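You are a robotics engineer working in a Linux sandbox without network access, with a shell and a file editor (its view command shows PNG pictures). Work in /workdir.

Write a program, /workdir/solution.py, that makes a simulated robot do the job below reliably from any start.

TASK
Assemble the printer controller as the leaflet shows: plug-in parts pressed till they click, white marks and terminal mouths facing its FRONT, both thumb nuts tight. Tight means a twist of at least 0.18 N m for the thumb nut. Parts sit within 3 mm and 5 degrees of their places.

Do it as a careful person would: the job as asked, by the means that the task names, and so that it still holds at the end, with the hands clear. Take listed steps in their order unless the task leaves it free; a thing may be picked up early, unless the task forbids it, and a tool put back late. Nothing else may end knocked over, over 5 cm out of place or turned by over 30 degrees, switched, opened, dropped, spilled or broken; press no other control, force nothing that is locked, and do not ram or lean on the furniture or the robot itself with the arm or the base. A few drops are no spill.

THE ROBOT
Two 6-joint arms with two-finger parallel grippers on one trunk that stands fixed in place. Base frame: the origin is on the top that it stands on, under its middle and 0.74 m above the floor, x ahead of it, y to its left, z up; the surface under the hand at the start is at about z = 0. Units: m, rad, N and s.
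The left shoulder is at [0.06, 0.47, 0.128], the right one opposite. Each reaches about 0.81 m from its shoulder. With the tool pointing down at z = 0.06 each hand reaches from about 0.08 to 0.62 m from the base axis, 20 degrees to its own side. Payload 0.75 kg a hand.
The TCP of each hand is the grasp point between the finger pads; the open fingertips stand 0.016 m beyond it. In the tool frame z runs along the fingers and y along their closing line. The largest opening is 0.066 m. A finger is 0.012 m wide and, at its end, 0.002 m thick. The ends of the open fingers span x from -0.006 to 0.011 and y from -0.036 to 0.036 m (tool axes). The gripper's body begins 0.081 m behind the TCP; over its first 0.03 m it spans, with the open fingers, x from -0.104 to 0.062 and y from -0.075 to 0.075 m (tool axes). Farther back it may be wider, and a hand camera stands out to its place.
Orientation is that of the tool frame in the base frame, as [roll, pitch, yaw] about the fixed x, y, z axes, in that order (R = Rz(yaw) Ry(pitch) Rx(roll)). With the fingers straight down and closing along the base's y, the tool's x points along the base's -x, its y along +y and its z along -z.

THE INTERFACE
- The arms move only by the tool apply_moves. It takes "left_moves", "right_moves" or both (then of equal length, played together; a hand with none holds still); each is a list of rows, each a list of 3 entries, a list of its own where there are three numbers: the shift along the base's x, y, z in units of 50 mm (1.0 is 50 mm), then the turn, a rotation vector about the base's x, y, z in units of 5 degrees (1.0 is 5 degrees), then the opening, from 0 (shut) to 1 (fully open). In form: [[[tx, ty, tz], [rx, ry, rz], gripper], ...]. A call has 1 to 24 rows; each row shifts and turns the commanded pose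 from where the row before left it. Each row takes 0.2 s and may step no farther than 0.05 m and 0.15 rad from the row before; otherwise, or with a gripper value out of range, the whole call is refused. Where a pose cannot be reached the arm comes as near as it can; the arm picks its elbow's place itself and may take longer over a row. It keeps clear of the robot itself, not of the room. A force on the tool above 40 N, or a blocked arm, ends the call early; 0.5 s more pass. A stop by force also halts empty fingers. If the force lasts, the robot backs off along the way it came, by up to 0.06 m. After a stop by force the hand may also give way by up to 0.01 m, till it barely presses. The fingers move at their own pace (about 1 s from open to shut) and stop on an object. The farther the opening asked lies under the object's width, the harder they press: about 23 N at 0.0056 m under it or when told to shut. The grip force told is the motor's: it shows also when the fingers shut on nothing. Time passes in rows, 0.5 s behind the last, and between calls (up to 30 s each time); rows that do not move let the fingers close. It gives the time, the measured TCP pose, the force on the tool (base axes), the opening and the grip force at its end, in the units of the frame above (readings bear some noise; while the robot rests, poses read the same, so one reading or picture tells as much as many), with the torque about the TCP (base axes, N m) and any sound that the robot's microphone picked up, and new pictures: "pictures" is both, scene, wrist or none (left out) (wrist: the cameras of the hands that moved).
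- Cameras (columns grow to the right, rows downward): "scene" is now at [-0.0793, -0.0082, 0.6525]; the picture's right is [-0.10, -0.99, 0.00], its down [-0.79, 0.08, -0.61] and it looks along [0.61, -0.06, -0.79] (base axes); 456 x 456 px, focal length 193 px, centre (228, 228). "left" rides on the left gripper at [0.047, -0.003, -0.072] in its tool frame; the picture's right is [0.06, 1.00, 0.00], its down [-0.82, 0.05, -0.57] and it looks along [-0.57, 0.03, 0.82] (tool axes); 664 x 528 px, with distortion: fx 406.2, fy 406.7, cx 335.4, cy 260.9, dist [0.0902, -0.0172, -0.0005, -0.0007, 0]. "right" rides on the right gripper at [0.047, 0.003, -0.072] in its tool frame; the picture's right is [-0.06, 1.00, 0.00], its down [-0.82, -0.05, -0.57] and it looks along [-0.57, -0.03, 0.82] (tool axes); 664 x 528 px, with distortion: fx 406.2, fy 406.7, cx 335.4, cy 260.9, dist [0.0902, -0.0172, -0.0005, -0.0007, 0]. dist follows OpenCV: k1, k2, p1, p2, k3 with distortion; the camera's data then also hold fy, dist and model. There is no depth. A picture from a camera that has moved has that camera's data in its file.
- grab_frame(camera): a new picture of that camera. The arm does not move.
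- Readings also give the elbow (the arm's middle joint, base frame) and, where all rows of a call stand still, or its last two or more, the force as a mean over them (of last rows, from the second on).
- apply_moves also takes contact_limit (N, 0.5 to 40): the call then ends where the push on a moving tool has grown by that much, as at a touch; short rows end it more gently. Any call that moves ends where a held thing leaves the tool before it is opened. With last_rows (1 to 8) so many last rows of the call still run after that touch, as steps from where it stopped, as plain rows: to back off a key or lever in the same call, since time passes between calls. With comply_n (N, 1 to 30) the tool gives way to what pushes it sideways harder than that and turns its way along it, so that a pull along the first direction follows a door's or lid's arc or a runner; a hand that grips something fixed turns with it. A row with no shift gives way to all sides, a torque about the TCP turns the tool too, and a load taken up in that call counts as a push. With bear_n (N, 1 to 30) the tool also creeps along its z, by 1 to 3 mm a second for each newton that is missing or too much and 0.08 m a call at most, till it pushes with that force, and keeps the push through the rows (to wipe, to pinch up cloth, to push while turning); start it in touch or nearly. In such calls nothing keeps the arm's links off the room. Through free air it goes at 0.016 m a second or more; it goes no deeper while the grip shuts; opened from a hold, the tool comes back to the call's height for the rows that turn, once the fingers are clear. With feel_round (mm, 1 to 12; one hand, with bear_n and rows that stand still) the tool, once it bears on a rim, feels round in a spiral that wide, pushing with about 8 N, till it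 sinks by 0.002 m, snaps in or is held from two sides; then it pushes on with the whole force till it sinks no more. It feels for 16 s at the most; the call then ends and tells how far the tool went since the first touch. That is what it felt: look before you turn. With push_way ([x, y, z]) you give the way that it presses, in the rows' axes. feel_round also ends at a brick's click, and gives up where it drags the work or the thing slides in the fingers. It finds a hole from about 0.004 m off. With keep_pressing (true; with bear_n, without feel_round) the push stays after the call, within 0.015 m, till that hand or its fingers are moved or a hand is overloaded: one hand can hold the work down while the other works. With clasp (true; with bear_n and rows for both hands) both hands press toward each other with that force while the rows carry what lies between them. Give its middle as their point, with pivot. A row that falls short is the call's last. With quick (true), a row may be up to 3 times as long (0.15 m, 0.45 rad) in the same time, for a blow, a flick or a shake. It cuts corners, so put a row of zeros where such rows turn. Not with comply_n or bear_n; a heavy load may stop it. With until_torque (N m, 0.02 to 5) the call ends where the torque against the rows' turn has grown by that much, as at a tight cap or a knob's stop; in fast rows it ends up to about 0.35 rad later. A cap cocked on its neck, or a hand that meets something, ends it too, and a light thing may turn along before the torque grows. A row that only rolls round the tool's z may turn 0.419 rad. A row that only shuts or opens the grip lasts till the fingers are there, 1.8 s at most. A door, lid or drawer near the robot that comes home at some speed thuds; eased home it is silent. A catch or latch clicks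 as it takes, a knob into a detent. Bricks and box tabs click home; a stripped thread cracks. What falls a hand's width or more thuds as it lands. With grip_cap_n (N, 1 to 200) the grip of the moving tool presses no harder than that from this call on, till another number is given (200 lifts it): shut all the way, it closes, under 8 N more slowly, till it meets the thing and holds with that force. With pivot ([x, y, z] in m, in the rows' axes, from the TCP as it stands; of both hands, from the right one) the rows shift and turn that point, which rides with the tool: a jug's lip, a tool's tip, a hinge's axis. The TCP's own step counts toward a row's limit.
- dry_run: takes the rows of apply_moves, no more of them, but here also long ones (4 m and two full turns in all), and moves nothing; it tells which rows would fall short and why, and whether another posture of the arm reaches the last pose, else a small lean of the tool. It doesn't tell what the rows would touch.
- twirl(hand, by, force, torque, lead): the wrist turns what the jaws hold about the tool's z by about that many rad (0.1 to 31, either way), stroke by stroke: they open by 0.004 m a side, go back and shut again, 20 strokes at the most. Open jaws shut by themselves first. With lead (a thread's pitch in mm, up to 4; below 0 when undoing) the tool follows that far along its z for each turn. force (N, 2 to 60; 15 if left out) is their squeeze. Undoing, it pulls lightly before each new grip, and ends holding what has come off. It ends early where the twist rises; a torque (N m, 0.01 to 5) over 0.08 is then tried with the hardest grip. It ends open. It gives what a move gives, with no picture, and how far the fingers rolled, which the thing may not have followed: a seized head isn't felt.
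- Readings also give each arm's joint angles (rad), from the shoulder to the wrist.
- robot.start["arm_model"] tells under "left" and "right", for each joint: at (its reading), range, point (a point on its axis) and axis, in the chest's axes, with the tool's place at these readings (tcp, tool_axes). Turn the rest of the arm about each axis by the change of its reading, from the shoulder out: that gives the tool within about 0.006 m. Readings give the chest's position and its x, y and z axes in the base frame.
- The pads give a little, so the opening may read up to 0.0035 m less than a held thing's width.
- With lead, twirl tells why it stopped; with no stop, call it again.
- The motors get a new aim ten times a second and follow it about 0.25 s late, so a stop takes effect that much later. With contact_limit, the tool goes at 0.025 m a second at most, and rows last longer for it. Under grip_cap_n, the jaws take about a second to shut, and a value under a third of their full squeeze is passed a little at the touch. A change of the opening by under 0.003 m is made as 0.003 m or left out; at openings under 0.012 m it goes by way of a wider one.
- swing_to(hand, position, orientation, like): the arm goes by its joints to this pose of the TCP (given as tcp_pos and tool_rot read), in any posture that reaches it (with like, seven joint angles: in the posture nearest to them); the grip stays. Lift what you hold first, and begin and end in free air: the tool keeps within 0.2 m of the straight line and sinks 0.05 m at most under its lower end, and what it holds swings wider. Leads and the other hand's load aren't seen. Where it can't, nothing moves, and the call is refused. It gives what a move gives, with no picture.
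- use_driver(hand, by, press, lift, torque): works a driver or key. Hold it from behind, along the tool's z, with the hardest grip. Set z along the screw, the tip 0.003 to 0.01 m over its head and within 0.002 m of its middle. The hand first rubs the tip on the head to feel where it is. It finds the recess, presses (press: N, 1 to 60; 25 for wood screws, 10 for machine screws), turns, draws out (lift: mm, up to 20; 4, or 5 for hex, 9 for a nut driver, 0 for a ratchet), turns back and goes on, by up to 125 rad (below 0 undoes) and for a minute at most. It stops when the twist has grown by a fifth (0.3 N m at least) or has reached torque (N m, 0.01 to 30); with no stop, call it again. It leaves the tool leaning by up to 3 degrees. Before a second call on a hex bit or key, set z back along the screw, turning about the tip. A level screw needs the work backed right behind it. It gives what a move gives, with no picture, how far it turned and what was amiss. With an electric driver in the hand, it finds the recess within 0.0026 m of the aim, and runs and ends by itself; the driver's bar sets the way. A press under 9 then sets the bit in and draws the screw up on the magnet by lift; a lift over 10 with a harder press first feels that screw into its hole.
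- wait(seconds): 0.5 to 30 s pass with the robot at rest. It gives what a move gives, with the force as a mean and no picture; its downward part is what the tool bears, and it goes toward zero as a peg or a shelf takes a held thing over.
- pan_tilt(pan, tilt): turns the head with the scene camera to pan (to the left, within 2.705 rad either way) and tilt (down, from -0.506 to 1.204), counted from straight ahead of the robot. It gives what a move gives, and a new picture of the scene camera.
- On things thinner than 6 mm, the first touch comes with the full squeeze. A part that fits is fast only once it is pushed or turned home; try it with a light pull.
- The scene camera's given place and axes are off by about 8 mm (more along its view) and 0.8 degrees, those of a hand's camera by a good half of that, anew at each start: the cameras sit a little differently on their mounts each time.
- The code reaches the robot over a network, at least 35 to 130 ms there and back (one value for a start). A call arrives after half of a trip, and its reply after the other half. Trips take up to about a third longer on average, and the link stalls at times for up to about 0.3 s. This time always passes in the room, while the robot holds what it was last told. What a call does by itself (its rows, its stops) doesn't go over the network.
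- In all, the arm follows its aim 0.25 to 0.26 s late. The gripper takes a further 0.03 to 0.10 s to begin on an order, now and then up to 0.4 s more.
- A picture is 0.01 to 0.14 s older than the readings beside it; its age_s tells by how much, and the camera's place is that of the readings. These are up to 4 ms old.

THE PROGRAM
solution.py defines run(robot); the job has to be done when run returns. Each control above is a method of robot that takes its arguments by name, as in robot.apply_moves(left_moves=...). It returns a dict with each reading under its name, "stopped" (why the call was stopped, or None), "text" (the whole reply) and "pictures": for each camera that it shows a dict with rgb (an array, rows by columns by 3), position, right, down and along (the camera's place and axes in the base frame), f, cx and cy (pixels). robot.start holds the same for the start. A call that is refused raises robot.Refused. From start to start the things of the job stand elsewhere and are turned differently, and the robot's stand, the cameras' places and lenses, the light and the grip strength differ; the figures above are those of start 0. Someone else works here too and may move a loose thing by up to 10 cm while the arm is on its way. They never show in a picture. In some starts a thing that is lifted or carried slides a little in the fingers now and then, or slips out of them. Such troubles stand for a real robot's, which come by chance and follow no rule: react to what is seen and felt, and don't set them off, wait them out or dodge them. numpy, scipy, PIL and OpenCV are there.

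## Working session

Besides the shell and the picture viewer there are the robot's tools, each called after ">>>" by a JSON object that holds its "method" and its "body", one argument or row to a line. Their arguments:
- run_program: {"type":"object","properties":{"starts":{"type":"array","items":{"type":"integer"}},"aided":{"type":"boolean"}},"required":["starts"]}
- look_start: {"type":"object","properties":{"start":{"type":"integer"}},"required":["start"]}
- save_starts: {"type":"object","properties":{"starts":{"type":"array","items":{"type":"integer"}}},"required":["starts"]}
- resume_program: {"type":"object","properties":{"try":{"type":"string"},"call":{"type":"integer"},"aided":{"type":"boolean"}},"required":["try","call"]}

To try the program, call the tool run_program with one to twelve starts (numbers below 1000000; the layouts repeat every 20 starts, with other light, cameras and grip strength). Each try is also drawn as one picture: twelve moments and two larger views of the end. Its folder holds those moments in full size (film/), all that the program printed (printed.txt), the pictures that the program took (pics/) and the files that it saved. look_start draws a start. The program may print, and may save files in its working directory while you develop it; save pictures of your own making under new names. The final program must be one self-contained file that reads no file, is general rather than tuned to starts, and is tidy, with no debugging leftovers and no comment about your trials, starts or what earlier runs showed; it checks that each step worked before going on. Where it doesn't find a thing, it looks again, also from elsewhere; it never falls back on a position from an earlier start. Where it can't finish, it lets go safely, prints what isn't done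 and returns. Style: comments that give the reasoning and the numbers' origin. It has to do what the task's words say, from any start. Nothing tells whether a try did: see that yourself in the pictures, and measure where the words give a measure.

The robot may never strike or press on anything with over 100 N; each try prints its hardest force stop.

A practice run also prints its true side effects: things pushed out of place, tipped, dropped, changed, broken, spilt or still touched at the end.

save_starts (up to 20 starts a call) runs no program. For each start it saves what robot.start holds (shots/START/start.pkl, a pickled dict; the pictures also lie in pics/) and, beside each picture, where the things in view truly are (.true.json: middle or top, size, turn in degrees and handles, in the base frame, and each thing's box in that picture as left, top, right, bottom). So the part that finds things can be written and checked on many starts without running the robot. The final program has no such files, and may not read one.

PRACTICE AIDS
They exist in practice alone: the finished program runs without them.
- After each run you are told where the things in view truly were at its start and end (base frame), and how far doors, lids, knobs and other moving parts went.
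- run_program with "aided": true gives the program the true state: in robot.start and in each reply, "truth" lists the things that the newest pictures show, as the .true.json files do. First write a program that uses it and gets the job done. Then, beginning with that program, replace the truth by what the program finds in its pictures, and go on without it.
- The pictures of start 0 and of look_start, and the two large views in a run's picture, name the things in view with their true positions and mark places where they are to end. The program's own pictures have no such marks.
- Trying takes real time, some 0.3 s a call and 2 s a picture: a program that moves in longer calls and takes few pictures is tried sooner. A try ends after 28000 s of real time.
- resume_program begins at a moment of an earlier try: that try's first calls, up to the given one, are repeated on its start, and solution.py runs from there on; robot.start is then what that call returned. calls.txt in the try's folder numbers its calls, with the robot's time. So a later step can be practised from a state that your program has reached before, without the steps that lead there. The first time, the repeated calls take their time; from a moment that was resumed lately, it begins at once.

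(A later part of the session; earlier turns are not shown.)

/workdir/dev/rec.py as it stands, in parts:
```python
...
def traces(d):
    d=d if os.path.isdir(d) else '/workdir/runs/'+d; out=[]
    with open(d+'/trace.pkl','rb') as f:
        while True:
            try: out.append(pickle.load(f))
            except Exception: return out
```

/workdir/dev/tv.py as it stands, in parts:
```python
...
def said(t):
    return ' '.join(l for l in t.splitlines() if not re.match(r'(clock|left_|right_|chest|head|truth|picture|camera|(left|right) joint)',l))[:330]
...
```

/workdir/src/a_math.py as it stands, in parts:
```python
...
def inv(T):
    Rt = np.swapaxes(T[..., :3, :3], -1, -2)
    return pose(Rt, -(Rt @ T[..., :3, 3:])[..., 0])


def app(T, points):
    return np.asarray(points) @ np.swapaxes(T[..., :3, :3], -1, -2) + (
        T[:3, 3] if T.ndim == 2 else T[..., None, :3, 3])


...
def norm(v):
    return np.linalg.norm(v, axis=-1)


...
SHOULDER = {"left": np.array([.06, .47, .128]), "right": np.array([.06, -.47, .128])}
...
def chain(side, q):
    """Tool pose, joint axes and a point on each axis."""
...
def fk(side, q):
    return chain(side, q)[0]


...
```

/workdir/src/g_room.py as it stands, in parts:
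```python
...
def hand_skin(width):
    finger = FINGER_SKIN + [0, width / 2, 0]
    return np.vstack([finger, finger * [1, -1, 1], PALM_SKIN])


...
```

```bash
cd /workdir && cat src/d_view.py src/c_models.py; cat dev/ck.py dev/mk.py dev/tv.py dev/lib.py
```

```text
# --------------------------------------------------------------- pictures

def ramp(value, lo, hi):
    return np.clip((value - lo) / (hi - lo), 0, 1)


def tint_of(colours):
    """Brightness, and the tint as red against green and blue against yellow."""
    r, g, b = np.moveaxis(colours, -1, 0)
    light = (r + g + b) / 3
    return light, np.stack([r - g, b - (r + g) / 2], -1) / (3 * light[..., None] + .12)


def likeness(colours):
    """How well each colour fits each material, from 0 to 1, along a new last axis.

    Colours are in units of the kit board's own colour, which takes out the
    camera's cast and gain. Shading then changes only the brightness, and glare
    or blur only the saturation, so the coloured materials go by their hue.
    """
    light, shade = tint_of(colours)
    u, v = np.moveaxis(shade, -1, 0)
    strength, hue = np.hypot(u, v), np.arctan2(v, u) / DEG

    def tint(middle, half, least):
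        off = abs((hue - middle + 180) % 360 - 180)
        return ramp(strength, .5 * least, 1.4 * least) * ramp(off, half + 7, half - 7)

    plain = ramp(strength, .2, .1)
    nothing = np.zeros_like(light)
    return np.stack([nothing, tint(108, 24, .14), tint(54, 28, .11), tint(205, 38, .1), tint(-33, 18, .26),
                     tint(-64, 14, .22), plain * ramp(light, .75, .35),
                     ramp(strength, .12, .06) * ramp(light, .9, 1.3), ramp(strength, .1, .04), nothing], -1)


class View:
    """An undistorted picture with the camera's pose and the pixels that nothing hides."""
    lens_maps = {}

    def __init__(self, picture, T, white=(160, 160, 160)):
        self.T, self.white = T, np.float32(white)
        self.f = np.array([picture["f"], picture.get("fy", picture["f"])])
        self.c = np.array([picture["cx"], picture["cy"]])
        rgb = np.ascontiguousarray(picture["rgb"][..., :3])
        self.size = np.array(rgb.shape[1::-1])
        lens = (*self.f, *self.c, *picture.get("dist", (0, 0, 0, 0)))
        if lens not in self.lens_maps:
            K = np.array([[lens[0], 0, lens[2]], [0, lens[1], lens[3]], [0, 0, 1]])
            self.lens_maps[lens] = cv2.initUndistortRectifyMap(
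                K, np.array(lens[4:], float), None, K, rgb.shape[1::-1], cv2.CV_32FC2)[0]
        source = self.lens_maps[lens]
        self.rgb = cv2.GaussianBlur(cv2.remap(rgb, source, None, cv2.INTER_CUBIC), (0, 0), .6)
        self.free = self.lit = ((source > 4) & (source < self.size - 5)).all(2).astype(np.uint8)

    def project(self, P):
        return P[..., :2] / np.maximum(P[..., 2:], 1e-4) * self.f + self.c

    def pixels(self, world_points):
        return self.project(app(inv(self.T), world_points))

    def rays(self, px):
        return np.concatenate([(px - self.c) / self.f, np.ones(px.shape[:-1] + (1,))], -1)

    def on_level(self, px, z):
        way = self.rays(px) @ self.T[:3, :3].T
        return self.T[:3, 3] + way * (z - self.T[2, 3]) / np.minimum(way[..., 2:], -.05)

    def is_free(self, px):
        u, v = np.moveaxis(np.clip(px + .5, 0, self.size - 1).astype(int), -1, 0)
        return self.free[v, u] > 0

    def shows(self, P):
        return (P[..., 2] > .015) & self.is_free(self.project(P))

    def colours(self, px):
        count = px[..., 0].size
        grid = np.resize(np.float32(px).reshape(-1, 2), (count // 1024 + 1, 1024, 2))
        found = cv2.remap(self.rgb, grid, None, cv2.INTER_LINEAR).reshape(-1, 3)[:count]
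        return found.reshape(px.shape[:-1] + (3,)) / self.white

    def cover(self, pieces, M, margin=3):
        """Mask of the pixels that these pieces cover, with a margin in pixels."""
        mask = np.zeros_like(self.free)
        for lo, hi, _, _ in pieces:
            P = app(M, np.vstack([lo, hi]) * MM)
            ahead = P[:, 2] > .01
            if ahead.any():
                a, b = P[ahead][:, None], P[~ahead][None]
                cuts = a + (b - a) * ((a[..., 2:] - .01) / (a[..., 2:] - b[..., 2:]))
                px = self.project(np.vstack([P[ahead], cuts.reshape(-1, 3)]))
                cv2.fillConvexPoly(mask, cv2.convexHull(np.int32(np.round(px))), 1)
        return cv2.dilate(mask, cv2.getStructuringElement(cv2.MORPH_ELLIPSE, (2 * margin + 1,) * 2))

    def hide(self, pieces, M, margin=3):
        self.free = self.free & (1 - self.cover(pieces, M, margin))


def seek_edges(view, px, normal, material, reach):
    """How far along its normal each expected edge lies in the picture, and how sure that is.

    Of the steps in colour within reach, the one is taken whose two sides look
    most like the materials that belong there. Otherwise the close edges of a
    socket's wall or of a fin would all settle on the same strong step.
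    """
    steps = np.arange(-reach - 2, reach + 3)
    line = px[:, None] + steps[None, :, None] * normal[:, None]
    colours, rows = view.colours(line), np.arange(len(px))
    fits = likeness(colours)
    first, second = fits[rows, :, material[0]], fits[rows, :, material[1]]
    lead = first - second
    gate = .15 + (lead[:, :-4] + lead[:, 1:-3] - lead[:, 3:-1] - lead[:, 4:]) / 2
    crease = (material[0] == material[1]) & (material[0] != ANY) & (material[0] < DARK)
    gate[crease] = .4 * np.minimum(first[crease, :-4], first[crease, 4:])
    slope = norm(colours[:, 2:] - colours[:, :-2]) / 2
    left, middle, right = slope[:, :-2], slope[:, 1:-1], slope[:, 2:]
    merit = (middle >= left) * (middle > right) * view.is_free(line[:, 2:-2]) * np.sqrt(middle) * gate
    best = (merit * np.exp(-(steps[2:-2] / reach) ** 2)).argmax(1)
    left, middle, right, merit = (a[rows, best] for a in (left, middle, right, merit))
    fine = np.clip(.5 * (left - right) / np.minimum(left - 2 * middle + right, -1e-6), -.5, .5)
    return best - reach + fine, ramp(middle, .015, .06) * ramp(merit, 0, .1)


def nudge(T, step, pivot):
    """T shifted by step[:3] and turned by step[3:] about the pivot."""
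    R = rot(step[3:])
    return pose(R, pivot - R @ pivot + step[:3]) @ T


def gap_between(T, T0, pivot):
    """The step that nudges T0 into T."""
    D = T @ inv(T0)
    return np.concatenate([(D[..., :3, :3] @ pivot[..., None])[..., 0] + D[..., :3, 3] - pivot,
                           rotvec(D[..., :3, :3])], -1)


class Fit:
    """The pose at which a solid's edges lie on those of one or more pictures.

    leeway tells how far (m, rad) it may well be from the first guess, or from the
    expected pose; it holds the pose in the ways that the pictures leave open. T is the result, agreed
    the share of edge points found within a pixel and count their number, and
    firmness the information on a nudge about pivot.
    """

    def __init__(self, solid, views, T, reaches=(6, 4, 3, 2), leeway=(.01, .3), pivot=None, expected=None):
        self.T, self.agreed, self.count = T, 0., 0
        self.pivot = app(T, solid.middle) if pivot is None else pivot
        self.firmness = np.zeros((6, 6))
        hold = np.repeat(leeway, 6 // len(leeway)) ** -2.
        for reach in reaches:
            found = [self.match(solid, view, reach) for view in views]
            found = [f for f in found if f is not None]
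            if not found:
                return
            for scale in (.5, .33, .25):
                misses, J, sure = (np.concatenate(a) for a in zip(*(self.misses(*f[:-1]) for f in found)))
                # Neighbouring points share their errors: each counts like a miss of 2 pixels.
                weight = sure / (1 + (misses / max(.7, scale * reach)) ** 2) ** 2 / 4
                self.firmness = J.T @ (J * weight[:, None])
                pull = J.T @ (weight * misses) - hold * gap_between(self.T, T if expected is None else expected, self.pivot)
                self.T = nudge(self.T, np.linalg.solve(self.firmness + np.diag(hold), pull), self.pivot)
            # A crease within one material may well be too faint to see; it counts only where it shows.
            due = (sure > .2) | np.concatenate([f[-1] for f in found])
            self.count = due.sum()
            self.agreed = np.sum((abs(misses) < 1) & (sure > .2)) / max(self.count, 1)

    @property
    def merit(self):
        return self.count * (2 * self.agreed - 1)

    def match(self, solid, view, reach):
        M = inv(view.T) @ self.T
        i, normal, material = solid.edges(view, M)
        if len(i) < 8:
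            return None
        px = view.project(app(M, solid.points[i]))
        off, sure = seek_edges(view, px, normal, material, reach)
        return view, solid.points[i], normal, px + off[:, None] * normal, sure, material[0] != material[1]

    def misses(self, view, points, normal, target, sure):
        world = app(self.T, points)
        P = app(inv(view.T), world)
        slope = normal * view.f / P[:, 2:]
        slope = np.c_[slope, -np.sum(slope * P[:, :2], 1) / P[:, 2]] @ view.T[:3, :3].T
        return (np.sum((target - view.project(P)) * normal, 1),
                np.c_[slope, np.cross(world - self.pivot, slope)], sure)


def grid(*axes):
    return np.stack(np.meshgrid(*axes, indexing="ij"), -1).reshape(-1, len(axes))


def best_changes(view, things, changes, count=1):
    """Of many changes to the camera frame, those under which the things' colours fall into place.

    things are pairs of a solid and its pose. The test is a coarse one, made a
    few pixels to either side of each edge, to bring Fit within its reach.
    """
    points, normals, materials = [], [], []
    for solid, T in things:
        M = inv(view.T) @ T
        i, normal, material = solid.edges(view, M)
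        keep = material[0] != material[1]
        points.append(app(M, solid.points[i[keep]]))
        normals.append(normal[keep])
        materials.append(material.T[keep])
    points, normals, materials = np.vstack(points), np.vstack(normals), np.vstack(materials)
    if len(points) < 20:
        return []
    few = np.linspace(0, len(points) - 1, min(len(points), 250)).astype(int)
    points, normals, (a, b) = points[few], normals[few], materials[few].T
    fits = likeness(cv2.GaussianBlur(view.rgb, (0, 0), 1.5)[::2, ::2] / view.white) * view.free[::2, ::2, None]
    scores = []
    for some in np.array_split(changes, len(changes) // 1000 + 1):
        px, score = view.project(app(some, points)), 0
        for side in (-1, 1):
            u, v = np.moveaxis(np.clip(px + 3 * side * normals, 0, view.size - 1).astype(int) // 2, -1, 0)
            score = score + side * (fits[v, u, b] - fits[v, u, a]).mean(1)
        scores.append(score)
    scores, best = np.concatenate(scores), []
    probe = view.project(app(changes, points[::50]))
    for _ in range(count):
        k = scores.argmax()
        best.append(changes[k])
        scores[norm(probe - probe[k]).max(1) < 15] = -9
    return best


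# ----------------------------------------------------------------- models
# The sizes (mm) are those of the parts' outlines as the cameras see them; rounded
# edges make some up to 0.5 mm smaller than the parts. Frames: x to the right and
# y to the back as seen from the FRONT, z up.
HALF_TURN = pose(about(Z, np.pi))
KIT_TOP = 9 * MM
POCKETS = ([(155 + 46 * k, 30, 23, 25) for k in range(5)] + [(175, -35, 22, 28)]
           + [(x, -35, 9, 21) for x in (250, 305)] + [(165 + 50 * k, -100, 20, 14) for k in range(4)])
KIT = ([block(0, 0, 740, 300, -9, 0, GREY), block(-5, -137.5, 110, 15, 0, .05, WHITE)]
       + [wall for x, y, wide, deep in POCKETS for wall in walls(x, y, wide + .3, deep + .3, 2.3, 0, 9, DARK)]
       + [rod(x, 100, 5, 0, 9, HIDDEN, sides=6) for x in (160, 210, 265, 325)])
LEAFLET = moved([block(0, 0, 426, 2, 0, 305, WHITE)], pose(about(X, -29 * DEG)))

STUDS = [(-84, 40), (84, 40)]
DRIVER_SOCKETS = [(x, 42) for x in (-54, -27, 0, 27, 54)]
TERMINAL_SOCKETS = [(x, -44) for x in (-54, -18, 18, 54)]
MODULE_SOCKET, RED_SOCKET, BLUE_SOCKET = (-66, -2), (46, -2), (74, -2)

CHASSIS = ([block(0, 0, 216, 148, 0, 6, DARK)] + walls(0, 0, 200, 132.3, 3.3, 6, 16.5, DARK)
           + [block(0, y, 186, 7.2, 6, 13, DARK) for y in (-54.6, 0, 54.6)]
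           + [rod(*stud, 13.1, 6, 13, BRASS, sides=6) for stud in STUDS]
           + [rod(*stud, 5.6, 13, 65, GREY) for stud in STUDS])


def mark(x, y, wide, deep, z):
    return block(x, y, wide, deep, z, z + .05, WHITE)


def fins(y, count, pitch, thick, deep, z0, z1, z2, material):
    """A heat sink: its base reaches from z0 to z1, its fins up to z2."""
    return [block(0, y, (count - 1) * pitch + thick, deep, z0, z1, material)] + [
        block((k - (count - 1) / 2) * pitch, y, thick, deep, z1, z2, material) for k in range(count)]


# The main board's origin lies in its top face.
BOARD = ([block(0, 0, 192, 124, -2, 0, GREEN), block(-35, -3, 14.4, 14.4, 0, .6, DARK)]
         + [wall for socket in DRIVER_SOCKETS for wall in walls(*socket, 22, 23.8, 2, 0, 7, DARK)]
         + [mark(x, 28.3, 14.4, 3.6, 0) for x, _ in DRIVER_SOCKETS]
         + walls(*MODULE_SOCKET, 20.8, 26.8, 2, 0, 7, DARK) + [mark(-66, -17, 14.4, 3.6, 0)]
         + walls(*RED_SOCKET, 8.2, 20, 1.8, 0, 7.5, RED) + walls(*BLUE_SOCKET, 8.2, 20, 1.8, 0, 7.5, BLUE)
         + [wall for socket in TERMINAL_SOCKETS for wall in walls(*socket, 19.2, 13.1, 1.8, 0, 7.5, GREEN)]
         + [rod(*stud, 7.3, 0, .05, GREY) for stud in STUDS] + [rod(x, -44, 7, 0, 9, DARK) for x in (-84, 84)]
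         + fins(-3.1, 9, 4.3, 1.8, 17.8, 0, 4.6, 22, GREY))
BRIDGE = ([block(0, 0, 192, 44, 0, 4, RED), block(0, 0, 40, 40, 4, 16, DARK), rod(0, 0, 13.5, 4, 16.05, GREY)]
          + [rod(x, 0, 7.5, 0, 4.05, GREY) for x, _ in STUDS])
LANDMARKS = {"kit": Solid(KIT, 2.5), "chassis": Solid(CHASSIS, 2.5), "board": Solid(BOARD, 2), "bridge": Solid(BRIDGE, 1.5)}

# The small parts have their origin in the middle of their lower end.
DRIVER_SHAPE = ([block(0, 0, 17, 19, 0, 6, DARK), block(0, 0, 21.1, 24.9, 6, 7.7, PURPLE), mark(0, -10.3, 14.3, 4, 7.7)]
                + fins(1.4, 5, 3.18, 1.45, 14.7, 7.7, 11, 20.3, BLUE))
MODULE_SHAPE = [block(0, 0, 16, 22, 0, 6, DARK), block(0, 0, 22, 28.9, 6, 7.7, BLUE), mark(0, -12.4, 14.2, 4, 7.7),
                block(0, 1.85, 17.5, 19.8, 7.7, 17.2, GREY)]
TERMINAL_SHAPE = ([block(0, 0, 17.55, 12.7, 6.75, 21.2, GREEN), block(0, 0, 13.75, 7.6, 0, 6.75, GREEN)]
                  + [block(x, -6.35, 5, .1, 10.8, 16.4, DARK) for x in (-4.2, 4.2)]
                  + [rod(x, 0, 5.05, 20, 21.75, GREY) for x in (-4.2, 4.2)])
PILLAR_SHAPE = [rod(0, 0, 14, 0, 34, WHITE), rod(0, 0, 6.6, -.05, 34.05, GREY)]
NUT_SHAPE = [rod(0, 0, 25.4, 5, 15, DARK), rod(0, 0, 14, 0, 5, DARK), rod(0, 0, 9.1, -.05, 15.05, BRASS),
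             rod(0, 0, 6.2, -.1, 15.1, GREY)]


def fuse_shape(colour):
    return [block(0, 0, 5.4, 18.55, 6.35, 18.55, colour), block(0, 0, 2.3, 5.2, 2.35, 6.35, colour)] + [
        block(0, y, 1, 4.85, 0, 6.35, GREY) for y in (-5, 5)]


def finger_section(z, width):
    """A finger's cross-section at the tool's z: it widens from its tip toward the slide."""
    back = 16 - z
    return outline(-1.6 - .366 * back, 8.5 + .172 * back,
                   width / 2 + .1 * back, width / 2 + 1.5 + .52 * back, z)


def fingers(width):
    """Both fingers in the tool frame at this opening (mm). Only their ends have clear edges."""
    a = np.arange(16) * np.pi / 8
    ring = np.c_[15.5 + 9.5 * np.cos(a), np.full(16, width / 2), -43 - 9.5 * np.sin(a)]
    one = [loft(finger_section(-24, width), finger_section(16, width), DARK),
           loft(finger_section(-62, width), finger_section(-24, width), HIDDEN),
           loft(ring + [0, 5, 0], ring + [0, 60, 0], HIDDEN, True),
           block(-2, width / 2 + 38, 50, 60, -64, -46, HIDDEN)]
    return one + [(lo[::-1] * [1, -1, 1], hi[::-1] * [1, -1, 1], m, s) for lo, hi, m, s in one]
import pickle,glob,traceback
ALL=KINDS+[MAIN_BOARD,FAN_BRIDGE]
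def checkpoint(b):
    r=b.robot.wait(seconds=.5)
    for a in b.arms.values(): a.note(r)
    d=dict(arms={h:(a.given_mount,a.errors,a.white,a.slack,a.opening,a.aimed) for h,a in b.arms.items()},places=b.places,leaflet=b.leaflet,glances=b.glances,hints=b.hints,
      parts=[(ALL.index(p.kind),p.T,p.merit,p.agreed,p.lead) for p in b.parts],mounted=[(ALL.index(k),T) for k,T in b.mounted],done=[SEATS.index(s) for s in b.done],key=np.r_[r['left_tcp_pos'],r['right_tcp_pos'],r['clock']*1e-4])
    os.makedirs('/workdir/dev/ckpt',exist_ok=True); pickle.dump(d,open('/workdir/dev/ckpt/%d_%d.pkl'%(os.getpid(),r['clock']*10),'wb')); trace('ckpt',done=len(b.done),clock=r['clock'],**{k:d[k] for k in('arms','places','leaflet','parts','mounted')})
def restore(robot):
    r=robot.start
    if r['clock']<1: return None
    key=np.r_[r['left_tcp_pos'],r['right_tcp_pos'],r['clock']*1e-4]; d=min((pickle.load(open(f,'rb')) for f in glob.glob('/workdir/dev/ckpt/*.pkl')),key=lambda d:norm(d['key']-key)); print('restored',norm(d['key']-key))
    r['pictures']={h:dict(right=X,down=Y,along=Z,position=0*X) for h in SHOULDER}; b=Job(robot)
    for h,(m,e,w,s,o,*R) in d['arms'].items(): a=b.arms[h]; a.aimed=R[0] if R else None; a.given_mount,a.white,a.slack,a.opening=m,w,s,o; a.set_errors(e)
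    b.places,b.leaflet,b.glances,b.hints=d['places'],d['leaflet'],d['glances'],d.get('hints',[]); b.parts=[Part(ALL[p[0]],*p[1:4]) for p in d['parts']]; b.mounted=[(ALL[k],T) for k,T in d['mounted']]; b.done=[SEATS[k] for k in d['done']]
    trace('ckpt',done=len(b.done),clock=r['clock'],**{k:d[k] for k in('arms','places','leaflet','parts','mounted')}); return b
def practise(robot,which,stop=True):
    b=restore(robot)
    try:
        if b is None: b=Job(robot); b.prepare(); checkpoint(b)
        for k in which:
            seat=SEATS[k]
            if seat in b.done: continue
            trace('seat',k=k,name=seat.kind.name)
            try: b.fill(seat)
            except Hopeless as e:
                print(k,e); trace('trouble',text='HOPELESS %s'%e)
                if stop or k==0: return
                b.recover()
            checkpoint(b)
        b.finish()
    except Exception as e:
        print(traceback.format_exc()[-900:]); trace('trouble',text=traceback.format_exc()[-900:])
"mk.py [exp.py]: solution.py = src + recording (+ experiment);  mk.py final: without the dev lines"
import glob,sys
s=''.join(open(f).read() for f in sorted(glob.glob('/workdir/src/*.py')))
if sys.argv[1:]==['final']: s=''.join(l for l in s.splitlines(True) if not l.rstrip().endswith('#dev'))
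else:
    s="import os,sys; os.environ['OMP_NUM_THREADS']=os.environ['OPENBLAS_NUM_THREADS']='1'; sys.path.insert(0,'/workdir/dev')\nimport rec as _rec\ntrace=_rec.trace\n"+s
    for f in sys.argv[1:]: s+='\n\n'+open('/workdir/dev/'+f).read()
    s+='\n\n_run=run\ndef run(robot): cv2.setNumThreads(1); _run(_rec.Rec(robot))\n'
open('/workdir/solution.py','w').write(s); compile(s,'s','exec'); print(len(s.splitlines()),'lines')
"tv.py run [from_n [to_n]]: the trace in short"
from lib import *
import re
def g6(T,T0=np.eye(4),pivot=None):
    g=gap_between(T,T0,T0[:3,3] if pivot is None else pivot); return '[%.1f %.1f %.1f | %.0f %.0f %.0f]'%(*g[:3]/MM,*g[3:]/DEG)
def said(t):
    return ' '.join(l for l in t.splitlines() if not re.match(r'(clock|left_|right_|chest|head|truth|picture|camera|(left|right) joint)',l))[:330]
if __name__=='__main__':
  run=sys.argv[1]; lo=int(sys.argv[2]) if len(sys.argv)>2 else 0; hi=int(sys.argv[3]) if len(sys.argv)>3 else 1e9
  for t in traces(run):
    k,n=t['kind'],t['n']
    if not lo<=n<=hi or k in('send','settle','rejected','calibrated') or k=='state' and t['what'] in('at','x','lowered','eased','regripped') or k in('chassis','found') and t['agreed']>.5 and not os.environ.get('ALL'): continue
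    if k=='ckpt': print(n,'ckpt',t['done'],t.get('clock'))
    elif k=='stock': print(n,'stock',t['shots'],'; '.join('%s %.0f,%.0f,%.0f t%.0f w%.2f a%.2f l%.1f'%(p[0][:4],*p[1][:3,3]/MM,angle(p[1][:3,2],Z)/DEG,*p[2:]) for p in t['parts']))
    elif k=='move': print(n,'move',t['name'],t['side'],'final' if t['final'] else 'via','cost %.1f tilt %.0f lean %.0f/%.0f w %.1f gap %.1f'%(t['cost'],t['tilt']/DEG,angle((t['start']@t['grasp'])[:3,2],-Z)/DEG,angle((t['end']@t['grasp'])[:3,2],-Z)/DEG,t['width']/MM,t['gap']/MM),'tip',(app(t['grasp'],TIP)/MM).round().astype(int),'y',t['grasp'][:3,1].round().astype(int),'z',t['grasp'][:3,2].round(1))
    elif k in('before','held','chassis','found'): print(n,k,g6(t['T'],t['T0']),'a %.2f n %d'%(t['agreed'],t['count']),'w %.1f'%(t['width']/MM) if 'width' in t else '')
    elif k=='gripped': print(n,k,'%.1f of %.1f'%(t['width']/MM,t['due']/MM),(t['slip'][:3]/MM).round(1))
    elif k=='state': print(n,t['what'],g6(t['T']),said(t['text'])[:110])
    elif k=='result': print(n,k,g6(t['T']),'a %.2f'%t['agreed'])
    elif k=='trouble': print(n,k,t['text'].replace('the commanded pose is now the measured one','').replace('(the readings are from after the stop)','')[-150:])
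    else: print(n,k,*[(a,np.round(b,4)) if isinstance(b,(float,np.ndarray)) else b for a,b in t.items() if a not in('kind','n')])
import os; os.environ['OMP_NUM_THREADS']=os.environ['OPENBLAS_NUM_THREADS']='1'
import glob, pickle, time, sys
for _f in sorted(glob.glob('/workdir/src/*.py')): exec(compile(open(_f).read(),_f,'exec'))
from rec import load, pic, trace, traces
np.set_printoptions(precision=2,suppress=True,linewidth=200)
def save(n,im): cv2.imwrite('/workdir/pics/'+n+'.png',np.ascontiguousarray(im[:,:,::-1]))
def tile(ims,n):
    h=max(i.shape[0] for i in ims); w=max(i.shape[1] for i in ims)
    ims=[np.pad(i,((0,h-i.shape[0]),(0,w-i.shape[1]),(0,0))) for i in ims]; ims+=[np.zeros_like(ims[0])]*(-len(ims)%n)
    return np.vstack([np.hstack(ims[k:k+n]) for k in range(0,len(ims),n)])
def readT(r,h): return pose(Rotation.from_euler('xyz',r[h+'_tool_rot']).as_matrix(),r[h+'_tcp_pos'])
def camT(p):
    u,_,v=np.linalg.svd(np.array([p['right'],p['down'],p['along']]).T); return pose(u@v,p['position'])
def draw(v,items=(),k=1,gamma=.75,im=None,at=None,half=60):
    "items: (solid,T world); at: crop round this world point"
    o=np.zeros(2); src=v.rgb
    if at is not None:
        o=np.clip(np.round(v.pixels(at)),0,v.size)-half; src=np.pad(src,((half,half),(half,half),(0,0)))[int(o[1])+half:int(o[1])+3*half,int(o[0])+half:int(o[0])+3*half]
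    im=cv2.resize((255*(src/255.)**gamma).astype(np.uint8),None,fx=k,fy=k,interpolation=cv2.INTER_CUBIC)
    for S,T in items:
        M=inv(v.T)@T; i,n,m=S.edges(v,M)
        for u in (v.project(app(M,S.points[i]))-o+.5)*k-.5: cv2.circle(im,(int(round(u[0])),int(round(u[1]))),0,(255,255,0),-1)
    return im
def fitcad(make,P,free,sets,reaches=(4,3,3,2,2),step=1.,leeway=(.002,.05),prior=1.):
    "sets: [views,T,args]; poses free, shape shared"
    P=dict(P); nf=len(free)
    for reach in reaches:
        H=np.eye(nf)/prior**2; g=np.zeros(nf); ag=[]; cache={}
        for st in sets:
            A=[];Bm=[];W=[];E=[]; vs,T,args=st[:3]; lw=st[3] if len(st)>3 else leeway
            f=Fit.__new__(Fit); f.T=T; f.pivot=None; pairs=[]
            for v,a in zip(vs,args or [()]*len(vs)):
                if a not in cache:
                    S=Solid(make(P,*a),step); d=[]
                    for k in free:
                        e=(Solid(make({**P,k:P[k]+.01},*a),1e3).ends-S.ends)/.01; d.append(e[S.edge,0]*(1-S.share[:,None])+e[S.edge,1]*S.share[:,None])
                    cache[a]=S,np.array(d).reshape(nf,-1,3)
                S,d=cache[a]
                if f.pivot is None: f.pivot=app(T,S.middle)
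                M=inv(v.T)@T; i,n,m=S.edges(v,M)
                if len(i)<8: continue
                px=v.project(app(M,S.points[i])); off,sure=seek_edges(v,px,n,m,reach); e,J,_=f.misses(v,S.points[i],n,px+off[:,None]*n,sure)
                A.append(J); Bm.append(np.einsum('ni,kni->nk',J[:,:3]@T[:3,:3],d[:,i])); W.append(sure/(1+(e/max(.7,.4*reach))**2)**2/4); E.append(e)
            if not A: continue
            A,Bm,W,E=map(np.concatenate,(A,Bm,W,E)); Ai=np.linalg.inv(A.T@(A*W[:,None])+np.diag(np.repeat(lw,6//len(lw))**-2.)); C=A.T@(Bm*W[:,None]); b=A.T@(W*E)
            H+=Bm.T@(Bm*W[:,None])-C.T@Ai@C; g+=Bm.T@(W*E)-C.T@Ai@b; ag.append((st,Ai,C,b,f.pivot,np.mean((abs(E)<1)&(W>.02))))
        dx=np.linalg.solve(H,g)
        for k,a in zip(free,dx): P[k]+=a
        for st,Ai,C,b,pv,_ in ag: st[1]=nudge(st[1],Ai@(b-C@dx),pv)
    sd=np.sqrt(np.diag(np.linalg.inv(H)))
    print(', '.join('%s=%.2f(%.2f)'%(k,P[k],s) for k,s in zip(free,sd))); print('agreed',np.round([a[-1] for a in ag],2)[:30])
    return P
def calibrated(s):
    L=load(f'009_start{s}'); c,places=pickle.load(open(f'/workdir/dev/cal{s}.pkl','rb')); arms={}
    for h,(m,e,w) in c.items(): a=arms[h]=Kinematics(h,m); a.set_errors(e); a.white=w
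    return L,arms,places,lambda r,h: Shot(arms[h],pic(r,h),ik(h,readT(r,h)),r[h+'_grip_width'])
GOOD=(2,6,8,10,13,16,18,19)
def truth_parts(L,places):
    "true small parts, shifted into the calibrated frame"
    tr={}
    for r in L:
        for t in r.get('truth',[]):
            if max(t['size'])<.04: tr[(t['name'],*np.round(t['centre'],3))]=t
    b=[u for r in L for u in r.get('truth',[]) if u['name']=='main board'][0]; G=places['board']@inv(flat(*b['centre'][:2],.021,b['yaw']*DEG))
    return [dict(t,c=app(G,np.array(t['centre'])),a=t['yaw']*DEG+yaw_of(G)) for t in tr.values()]
class Run:
    "a run with its calibration; R.shot(n) is the picture of call n"
    def __init__(s,run):
        s.L,s.tr=load(run),traces(run); c=[t for t in s.tr if t['kind'] in('ckpt','calibrated')][0]; s.places,s.leaflet=c['places'],c['leaflet']; s.arms={}
        for h,v in c['arms'].items(): a=s.arms[h]=Kinematics(h,v[0]); a.set_errors(v[1]); a.white=v[2]
        s.pics=[r['n'] for r in s.L if r['n'] and any(h in r['pictures'] for h in s.arms)]
    def shot(s,n):
        r=s.L[n]; h=[h for h in s.arms if h in r['pictures']][0]; return Shot(s.arms[h],pic(r,h),read_joints(r,h),r[h+'_grip_width'])
    def last(s,n,k=1): return [s.shot(m) for m in [m for m in s.pics if m<=n][-k:]]
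    def of(s,kind): return [t for t in s.tr if t['kind']==kind]
KIND={k.name:k for k in KINDS+[MAIN_BOARD,FAN_BRIDGE]}
```

```bash
cd /workdir && ls runs | tail -12; ls runs/025_start1 | head; cat dev/rec.py; cat > dev/oor.py <<'E'
from lib import *
from tv import said
import collections
for s in (1,2,4,8,10,13):
    run='025_start%d'%s; seen=collections.Counter()
    for t in traces(run):
        if t['kind']=='send' and 'out of reach' in t['reply']:
            key=said(t['reply'])[:60]
            seen[key[:25]]+=1
            if seen[key[:25]]<3: print(s,t['n'],t['side'],said(t['reply'])[:300],'aim',t['aim'].round(2),'tcp',fk(t['side'],t['aim'])[:3,3].round(2),'q',t['q'].round(2),fk(t['side'],t['q'])[:3,3].round(2))
    print(s,sum(seen.values()))
E
cd dev && python oor.py | cut -c1-520 | head -40
```

```text
019_start6
020_start2
021_start6
022_start6
023_start6
024_start6
025_start1
025_start10
025_start13
025_start2
025_start4
025_start8
calls.txt
film
film.png
pics
printed.txt
rec.pkl
solution.py
trace.pkl
import pickle, time, numpy as np, cv2, glob, os
def strip(r):
    r=dict(r); r['pictures']={k:{a:b for a,b in p.items() if a!='rgb'} for k,p in (r.get('pictures') or {}).items()}; return r
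class Rec:
    "records every call (without the pixels, which the run folder holds anyway)"
    def __init__(s,robot):
        live.append(s); s._r=robot; s.start=robot.start; s.Refused=robot.Refused; s._f=open('rec.pkl','wb'); s.tag=''; s.n=0; s._put('start',{},robot.start)
    def _put(s,name,kw,r): pickle.dump((name,kw,strip(r) if isinstance(r,dict) else r,s.tag,time.time(),time.process_time()),s._f); s._f.flush()
    def __getattr__(s,name):
        def f(**kw):
            s.n+=1
            try: r=getattr(s._r,name)(**kw)
            except s.Refused as e: s._put(name,kw,str(e)); raise
            s._put(name,kw,r); return r
        return f
def load(d):
    d=d if os.path.isdir(d) else '/workdir/runs/'+d; out=[]
    with open(d+'/rec.pkl','rb') as f:
        while True:
            try: name,kw,r,tag,t,cpu=pickle.load(f)
            except Exception: break
            if not isinstance(r,dict): r={'refused':r,'pictures':{}}
            r.update(call=name,kw=kw,tag=tag,real=t,cpu=cpu,n=len(out),dir=d); out.append(r)
    for cam in ('scene','left','right'):
        for r,f in zip([r for r in out if cam in r['pictures']],sorted(glob.glob(d+'/pics/*_%s.png'%cam),key=lambda f:int(os.path.basename(f).split('_')[0]))): r['pictures'][cam]['file']=f
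    return out
def pic(r,cam):
    p=dict(r['pictures'][cam]); p['rgb']=np.ascontiguousarray(cv2.imread(p['file'])[:,:,::-1]); return p
_t=None; live=[]
def trace(kind,**kw):
    global _t
    if not live: return
    if _t is None: _t=open('trace.pkl','wb')
    pickle.dump(dict(kw,kind=kind,n=live[0].n),_t); _t.flush()
def traces(d):
    d=d if os.path.isdir(d) else '/workdir/runs/'+d; out=[]
    with open(d+'/trace.pkl','rb') as f:
        while True:
            try: out.append(pickle.load(f))
            except Exception: return out
1 1594 right right hand out of reach, approached as far as the arm can: row 1 (row 1: the arm would meet the robot's body; short by 0.005 m and 0.0 rad) stops so far: 3, the hardest at 40 N aim [ 1.25 -0.19  2.72 -0.88  0.91 -0.79] tcp [ 0.23 -0.36  0.03] q [ 1.28 -0.22  2.7  -0.83  0.97 -0.82] [ 0.22 -0.35  0.04]
1 1706 right right hand out of reach, approached as far as the arm can: row 16 (row 16: the arm would meet the robot's body; short by 0.012 m and 0.052 rad) stops so far: 3, the hardest at 40 N aim [ 1.57 -0.05  2.7  -0.92  1.19  2.69] tcp [ 0.21 -0.35  0.05] q [ 1.51 -0.08  2.66 -0.93  1.2   2.67] [ 0.22 -0.34  0.06]
1 15
2 1303 right right hand out of reach, approached as far as the arm can: row 7 (row 7: the arm would meet the robot's body; short by 0.001 m and 0.087 rad) aim [ 2.73 -0.08  2.26 -0.18  1.57 -0.02] tcp [-0.08 -0.37  0.1 ] q [ 2.68 -0.08  2.25 -0.14  1.56  0.34] [-0.08 -0.37  0.1 ]
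2 3857 right right hand out of reach, approached as far as the arm can: row 19 (row 19: the arm would meet the robot's body; short by 0.006 m and 0.017 rad) stops so far: 8, the hardest at 46 N aim [ 2.19 -0.22  2.51  0.32  1.35  0.39] tcp [-0.07 -0.4   0.07] q [ 2.07 -0.25  2.47  0.3   1.38  0.38] [-0.06 -0.38  0.08]
2 17
4 76 right right hand out of reach, approached as far as the arm can: row 12 (row 12: the arm would meet the robot's body; short by 0.011 m and 0.017 rad) aim [ 2.13  0.55  1.18 -0.35  1.84 -1.19] tcp [-0.11 -0.08  0.13] q [ 2.05  0.3   1.05 -0.27  2.04 -1.24] [-0.08 -0.1   0.28]
4 1
8 1642 right right hand out of reach, approached as far as the arm can: row 19 (row 19: the arm would meet the robot's body; short by 0.01 m and 0.017 rad) stops so far: 1, the hardest at 40 N aim [-0.1  -0.14  2.86  1.22  1.06 -2.71] tcp [ 0.2  -0.32  0.05] q [-0.08 -0.21  2.8   1.15  1.1  -2.63] [ 0.21 -0.32  0.06]
8 1783 right right hand out of reach, approached as far as the arm can: row 16 (row 16: the arm would meet the robot's body; short by 0.007 m and 0.017 rad) stops so far: 1, the hardest at 40 N aim [-0.   -0.25  2.85  1.17  0.98 -2.54] tcp [ 0.2  -0.32  0.05] q [-0.   -0.27  2.83  1.18  1.   -2.54] [ 0.21 -0.32  0.06]
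8 2263 left left hand out of reach, approached as far as the arm can: row 12 (row 12: the arm is stretched; short by 0.007 m and 0.0 rad) stops so far: 1, the hardest at 40 N aim [-0.94  0.86  0.65 -0.13  1.51 -2.53] tcp [ 0.39 -0.02  0.1 ] q [-0.96  0.97  0.25 -0.07  1.86 -2.56] [ 0.38 -0.01  0.15]
8 18
10 933 right right hand out of reach, approached as far as the arm can: row 15 (row 15: the arm would meet the robot's body; short by 0.007 m and 0.035 rad) aim [ 1.75 -0.07  2.72 -0.93  1.19  2.66] tcp [ 0.18 -0.33  0.05] q [ 1.71 -0.14  2.69 -0.93  1.16  2.66] [ 0.19 -0.31  0.06]
10 1
13 0
```

```bash
cd /workdir && sed -n 60,129p src/a_math.py
```

```text
    return np.linalg.norm(v, axis=-1)


def unit(v):
    return v / np.maximum(norm(v), 1e-12)[..., None]


def angle(a, b):
    return np.arccos(np.clip(np.sum(unit(a) * unit(b), -1), -1, 1))


def turn_onto(a, b):
    """The smallest rotation that takes direction a to direction b."""
    return rot(unit(np.cross(a, b + 1e-9 * (X + Y))) * angle(a, b)[..., None])


def blend(A, B, shares):
    """Poses on the straight way from A to B."""
    shares = np.asarray(shares, float)[:, None]
    turn = rotvec(B[:3, :3] @ A[:3, :3].T)
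    return pose(rot(shares * turn) @ A[:3, :3], A[:3, 3] + shares * (B[:3, 3] - A[:3, 3]))


# ------------------------------------------------------------- kinematics
# Both arms are the same chain, Rz Ry Ry Rz Ry Rz; lengths and ranges are
# those of robot.start["arm_model"].
SHOULDER = {"left": np.array([.06, .47, .128]), "right": np.array([.06, -.47, .128])}
UPPER_ARM, FOREARM, HAND = np.array([.05955, 0, .3]), .3, .1998
# The ranges are narrowed by 0.08 rad, and keep away from the straight elbow and the straight wrist.
Q_LOW = np.array([-2.97, -1.73, .5, -1.9, .3, -2.97])
Q_HIGH = np.array([2.97, 1.14, 3.02, 1.9, 2.12, 2.97])
DOWN = about(Y, np.pi)


def chain(side, q):
    """Tool pose, joint axes and a point on each axis."""
    R, axes = np.eye(3), []
    frames = []
    for j, axis in enumerate((Z, Y, Y, Z, Y, Z)):
        R = R @ about(axis, q[..., j])
        frames.append(R)
        axes.append(R @ axis)
    elbow = SHOULDER[side] + frames[1] @ UPPER_ARM
    wrist = elbow + FOREARM * axes[3]
    points = np.broadcast_arrays(SHOULDER[side], SHOULDER[side], elbow, wrist, wrist, wrist)
    return pose(R, wrist + HAND * axes[5]), np.stack(axes, -2), np.stack(points, -2)


def fk(side, q):
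    return chain(side, q)[0]


def jacobian(side, q, point=(0, 0, 0)):
    T, axes, points = chain(side, q)
    return np.vstack([np.cross(axes, app(T, point) - points).T, axes.T])


def ik(side, T):
    """Joint angles with the elbow up and the wrist bent down; beyond reach the arm is straight."""
    w = T[..., :3, 3] - HAND * T[..., :3, 2] - SHOULDER[side]
    upper, crank = norm(UPPER_ARM), np.arctan2(UPPER_ARM[0], UPPER_ARM[2])
    cos = (norm(w) ** 2 - upper ** 2 - FOREARM ** 2) / (2 * upper * FOREARM)
    bend = np.arccos(np.clip(cos, -1, 1))
    q1 = np.arctan2(w[..., 1], w[..., 0])
    lift = np.arctan2(norm(w[..., :2]), w[..., 2]) - np.arctan2(
        FOREARM * np.sin(bend), upper + FOREARM * np.cos(bend))
    W = about(Y, -lift - bend) @ about(Z, -q1) @ T[..., :3, :3]
    return np.stack([q1, lift - crank, bend + crank, np.arctan2(W[..., 1, 2], W[..., 0, 2]),
                     np.arccos(np.clip(W[..., 2, 2], -1, 1)),
                     np.arctan2(W[..., 2, 1], -W[..., 2, 0])], -1)
```

```bash
cd /workdir && cat > dev/oor.py <<'E'
from lib import *
from tv import said
import collections
ok=[];bad=[]
for run in ['025_start%d'%s for s in (1,2,4,8,10,13)]:
    for t in traces(run):
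        if t['kind']=='send':
            if "robot's body" in t['reply']: bad.append((t['side'],t['q'],t['aim']))
            elif not t['stopped']: ok.append((t['side'],t['q']))
def feats(side,q):
    T,ax,pts=chain(side,q); S=SHOULDER[side]
    P=app(T,hand_skin(.066)); d=norm(P[:,:2]-S[:2]); k=d.argmin()
    dp=norm(P[:,:2]); kp=dp.argmin()
    line=T[:3,3]-np.linspace(0,.2,21)[:,None]*T[:3,2]
    return np.r_[d[k],P[k,2],dp[kp],P[kp,2],norm(line[:,:2]-S[:2]).min(),norm(line[:,:2]).min(),norm(pts[3][:2]),q[2]],app(inv(T),P[k])
seen=set()
for s,q,a in bad:
    key=tuple(q.round(1))
    if key in seen: continue
    seen.add(key); f,p=feats(s,q); print(s,(f*[1e3]*1).round(0)[:7],q[2].round(2),(p*1e3).round(),q.round(2))
F=np.array([feats(s,q)[0] for s,q in ok[::2]])
print(len(F))
for j in (0,2,4,5,6): 
    k=F[:,j].argsort()[[0,3,10,30,100]]; print(j,(F[k]*1e3).round()[:,[j,1 if j==0 else 3,7]].tolist())
E
cd dev && python oor.py | cut -c1-300
```

```text
right [101.  92. 264.  73. 175. 319. 319.] 2.7 [-35.  75. -95.] [ 1.28 -0.22  2.7  -0.83  0.97 -0.82]
right [109. 125. 230. 179. 184. 283. 283.] 2.66 [-19. -75. -95.] [ 1.51 -0.08  2.66 -0.93  1.2   2.67]
right [ 96. 101. 257.  71. 168. 310. 310.] 2.72 [-19.  75. -95.] [ 1.44 -0.23  2.72 -0.86  1.06 -0.65]
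right [104. 115. 243. 192. 177. 295. 295.] 2.68 [ -3. -75. -95.] [ 1.48 -0.16  2.68 -0.9   1.14  2.6 ]
right [ 97. 100. 254.  72. 170. 308. 308.] 2.71 [-19.  75. -95.] [ 1.43 -0.22  2.71 -0.83  1.05 -0.66]
right [100.  92. 253. 192. 174. 306. 306.] 2.7 [ 28. -75. -95.] [ 1.41 -0.17  2.7  -0.89  1.07  2.49]
right [159. 190. 296. 156. 177. 376. 396.] 2.25 [ 62. -15. -68.] [ 2.68 -0.08  2.25 -0.14  1.56  0.34]
right [102. 119. 209. 136. 151. 279. 279.] 2.47 [ 27. -61. -33.] [ 2.07 -0.25  2.47  0.3   1.38  0.38]
right [103. 112. 218. 145. 149. 297. 297.] 2.5 [ 27. -61. -33.] [ 2.14 -0.3   2.5   0.27  1.32  0.32]
right [105. 110. 213. 122. 150. 280. 280.] 2.47 [ 27. -61. -33.] [ 2.11 -0.2   2.47  0.3   1.37  0.31]
right [102. 116. 212. 123. 152. 277. 277.] 2.46 [ 27. -61. -33.] [ 2.11 -0.19  2.46  0.3   1.37  0.48]
right [104. 114. 217. 134. 151. 290. 290.] 2.48 [ 27. -61. -33.] [ 2.14 -0.25  2.48  0.29  1.35  0.36]
right [111. 114. 215. 122. 154. 283. 283.] 2.44 [ 27. -61. -33.] [ 2.17 -0.16  2.44  0.27  1.38  0.39]
right [113. 109. 212. 114. 154. 275. 275.] 2.44 [ 27. -61. -33.] [ 2.13 -0.14  2.44  0.29  1.39  0.27]
right [110. 109. 211. 115. 151. 274. 274.] 2.45 [ 27. -61. -33.] [ 2.11 -0.16  2.45  0.29  1.39  0.27]
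right [108. 112. 216. 133. 152. 290. 290.] 2.47 [ 27. -61. -33.] [ 2.16 -0.23  2.47  0.26  1.35  0.33]
right [112. 108. 214. 122. 152. 279. 279.] 2.45 [ 27. -61. -33.] [ 2.13 -0.18  2.45  0.28  1.38  0.23]
right [108. 109. 216. 133. 152. 288. 288.] 2.48 [ 27. -61. -33.] [ 2.13 -0.24  2.48  0.28  1.35  0.26]
right [115. 110. 216. 128. 153. 283. 283.] 2.45 [ 27. -61. -33.] [ 2.15 -0.2   2.45  0.27  1.37  0.23]
right [326. 355.  73. 310. 390. 129. 162.] 1.05 [ 28.  75. -62.] [ 2.05  0.3   1.05 -0.27  2.04 -1.24]
right [ 97.  89. 355.  53. 153. 383. 527.] 2.8 [ 28.  75. -95.] [-0.08 -0.21  2.8   1.15  1.1  -2.63]
right [ 96.  89. 351.  46. 143. 379. 512.] 2.83 [ 28.  75. -95.] [-0.   -0.27  2.83  1.18  1.   -2.54]
right [100.  87. 346.  48. 152. 374. 517.] 2.8 [ 28.  75. -95.] [-0.01 -0.2   2.8   1.19  1.05 -2.59]
right [103. 110. 219. 125. 153. 290. 290.] 2.48 [ 27. -61. -33.] [ 2.16 -0.21  2.48  0.3   1.33  0.44]
right [101. 120. 219. 131. 153. 288. 288.] 2.46 [ 27. -61. -33.] [ 2.16 -0.21  2.46  0.29  1.36  0.6 ]
right [112. 169. 226. 161. 151. 305. 305.] 2.47 [ 62. -15. -68.] [ 2.2  -0.33  2.47  0.22  1.35  0.23]
right [108. 166. 214. 142. 144. 284. 284.] 2.48 [ 62. -15. -68.] [ 2.07 -0.28  2.48  0.26  1.38  0.11]
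right [131.  95. 278. 288. 160. 328. 329.] 2.34 [  9. -34.  16.] [ 2.41 -0.22  2.34  0.23  1.54  0.16]
right [136. 187. 266. 165. 162. 322. 322.] 2.33 [ 62. -15. -68.] [ 2.39 -0.2   2.33  0.05  1.49  0.14]
right [103. 109. 210. 122. 152. 278. 278.] 2.48 [ 27. -61. -33.] [ 2.09 -0.2   2.48  0.31  1.35  0.38]
right [114. 153. 242. 163. 162. 310. 310.] 2.36 [ 27. -61. -33.] [ 2.31 -0.25  2.36  0.29  1.52  0.48]
right [100. 116. 215. 121. 152. 279. 279.] 2.47 [ 27. -61. -33.] [ 2.11 -0.19  2.47  0.31  1.36  0.57]
right [103. 113. 243. 211. 176. 289. 289.] 2.69 [ -4. -75. -95.] [ 1.71 -0.14  2.69 -0.93  1.16  2.66]
7955
0 [[4.0, 696.0, 481.0], [69.0, 283.0, 2253.0], [93.0, 275.0, 2243.0], [99.0, 92.0, 2709.0], [113.0, 187.0, 2793.0]]
2 [[62.0, 167.0, 1911.0], [70.0, 216.0, 1932.0], [72.0, 169.0, 1970.0], [78.0, 178.0, 1397.0], [87.0, 151.0, 2184.0]]
4 [[24.0, 636.0, 481.0], [138.0, 240.0, 2193.0], [144.0, 63.0, 2728.0], [152.0, 130.0, 2776.0], [170.0, 135.0, 2477.0]]
5 [[112.0, 151.0, 2184.0], [114.0, 87.0, 1109.0], [119.0, 160.0, 1197.0], [123.0, 107.0, 1262.0], [135.0, 208.0, 607.0]]
6 [[114.0, 176.0, 1990.0], [117.0, 171.0, 2074.0], [119.0, 167.0, 1945.0], [127.0, 236.0, 1820.0], [142.0, 244.0, 475.0]]
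```

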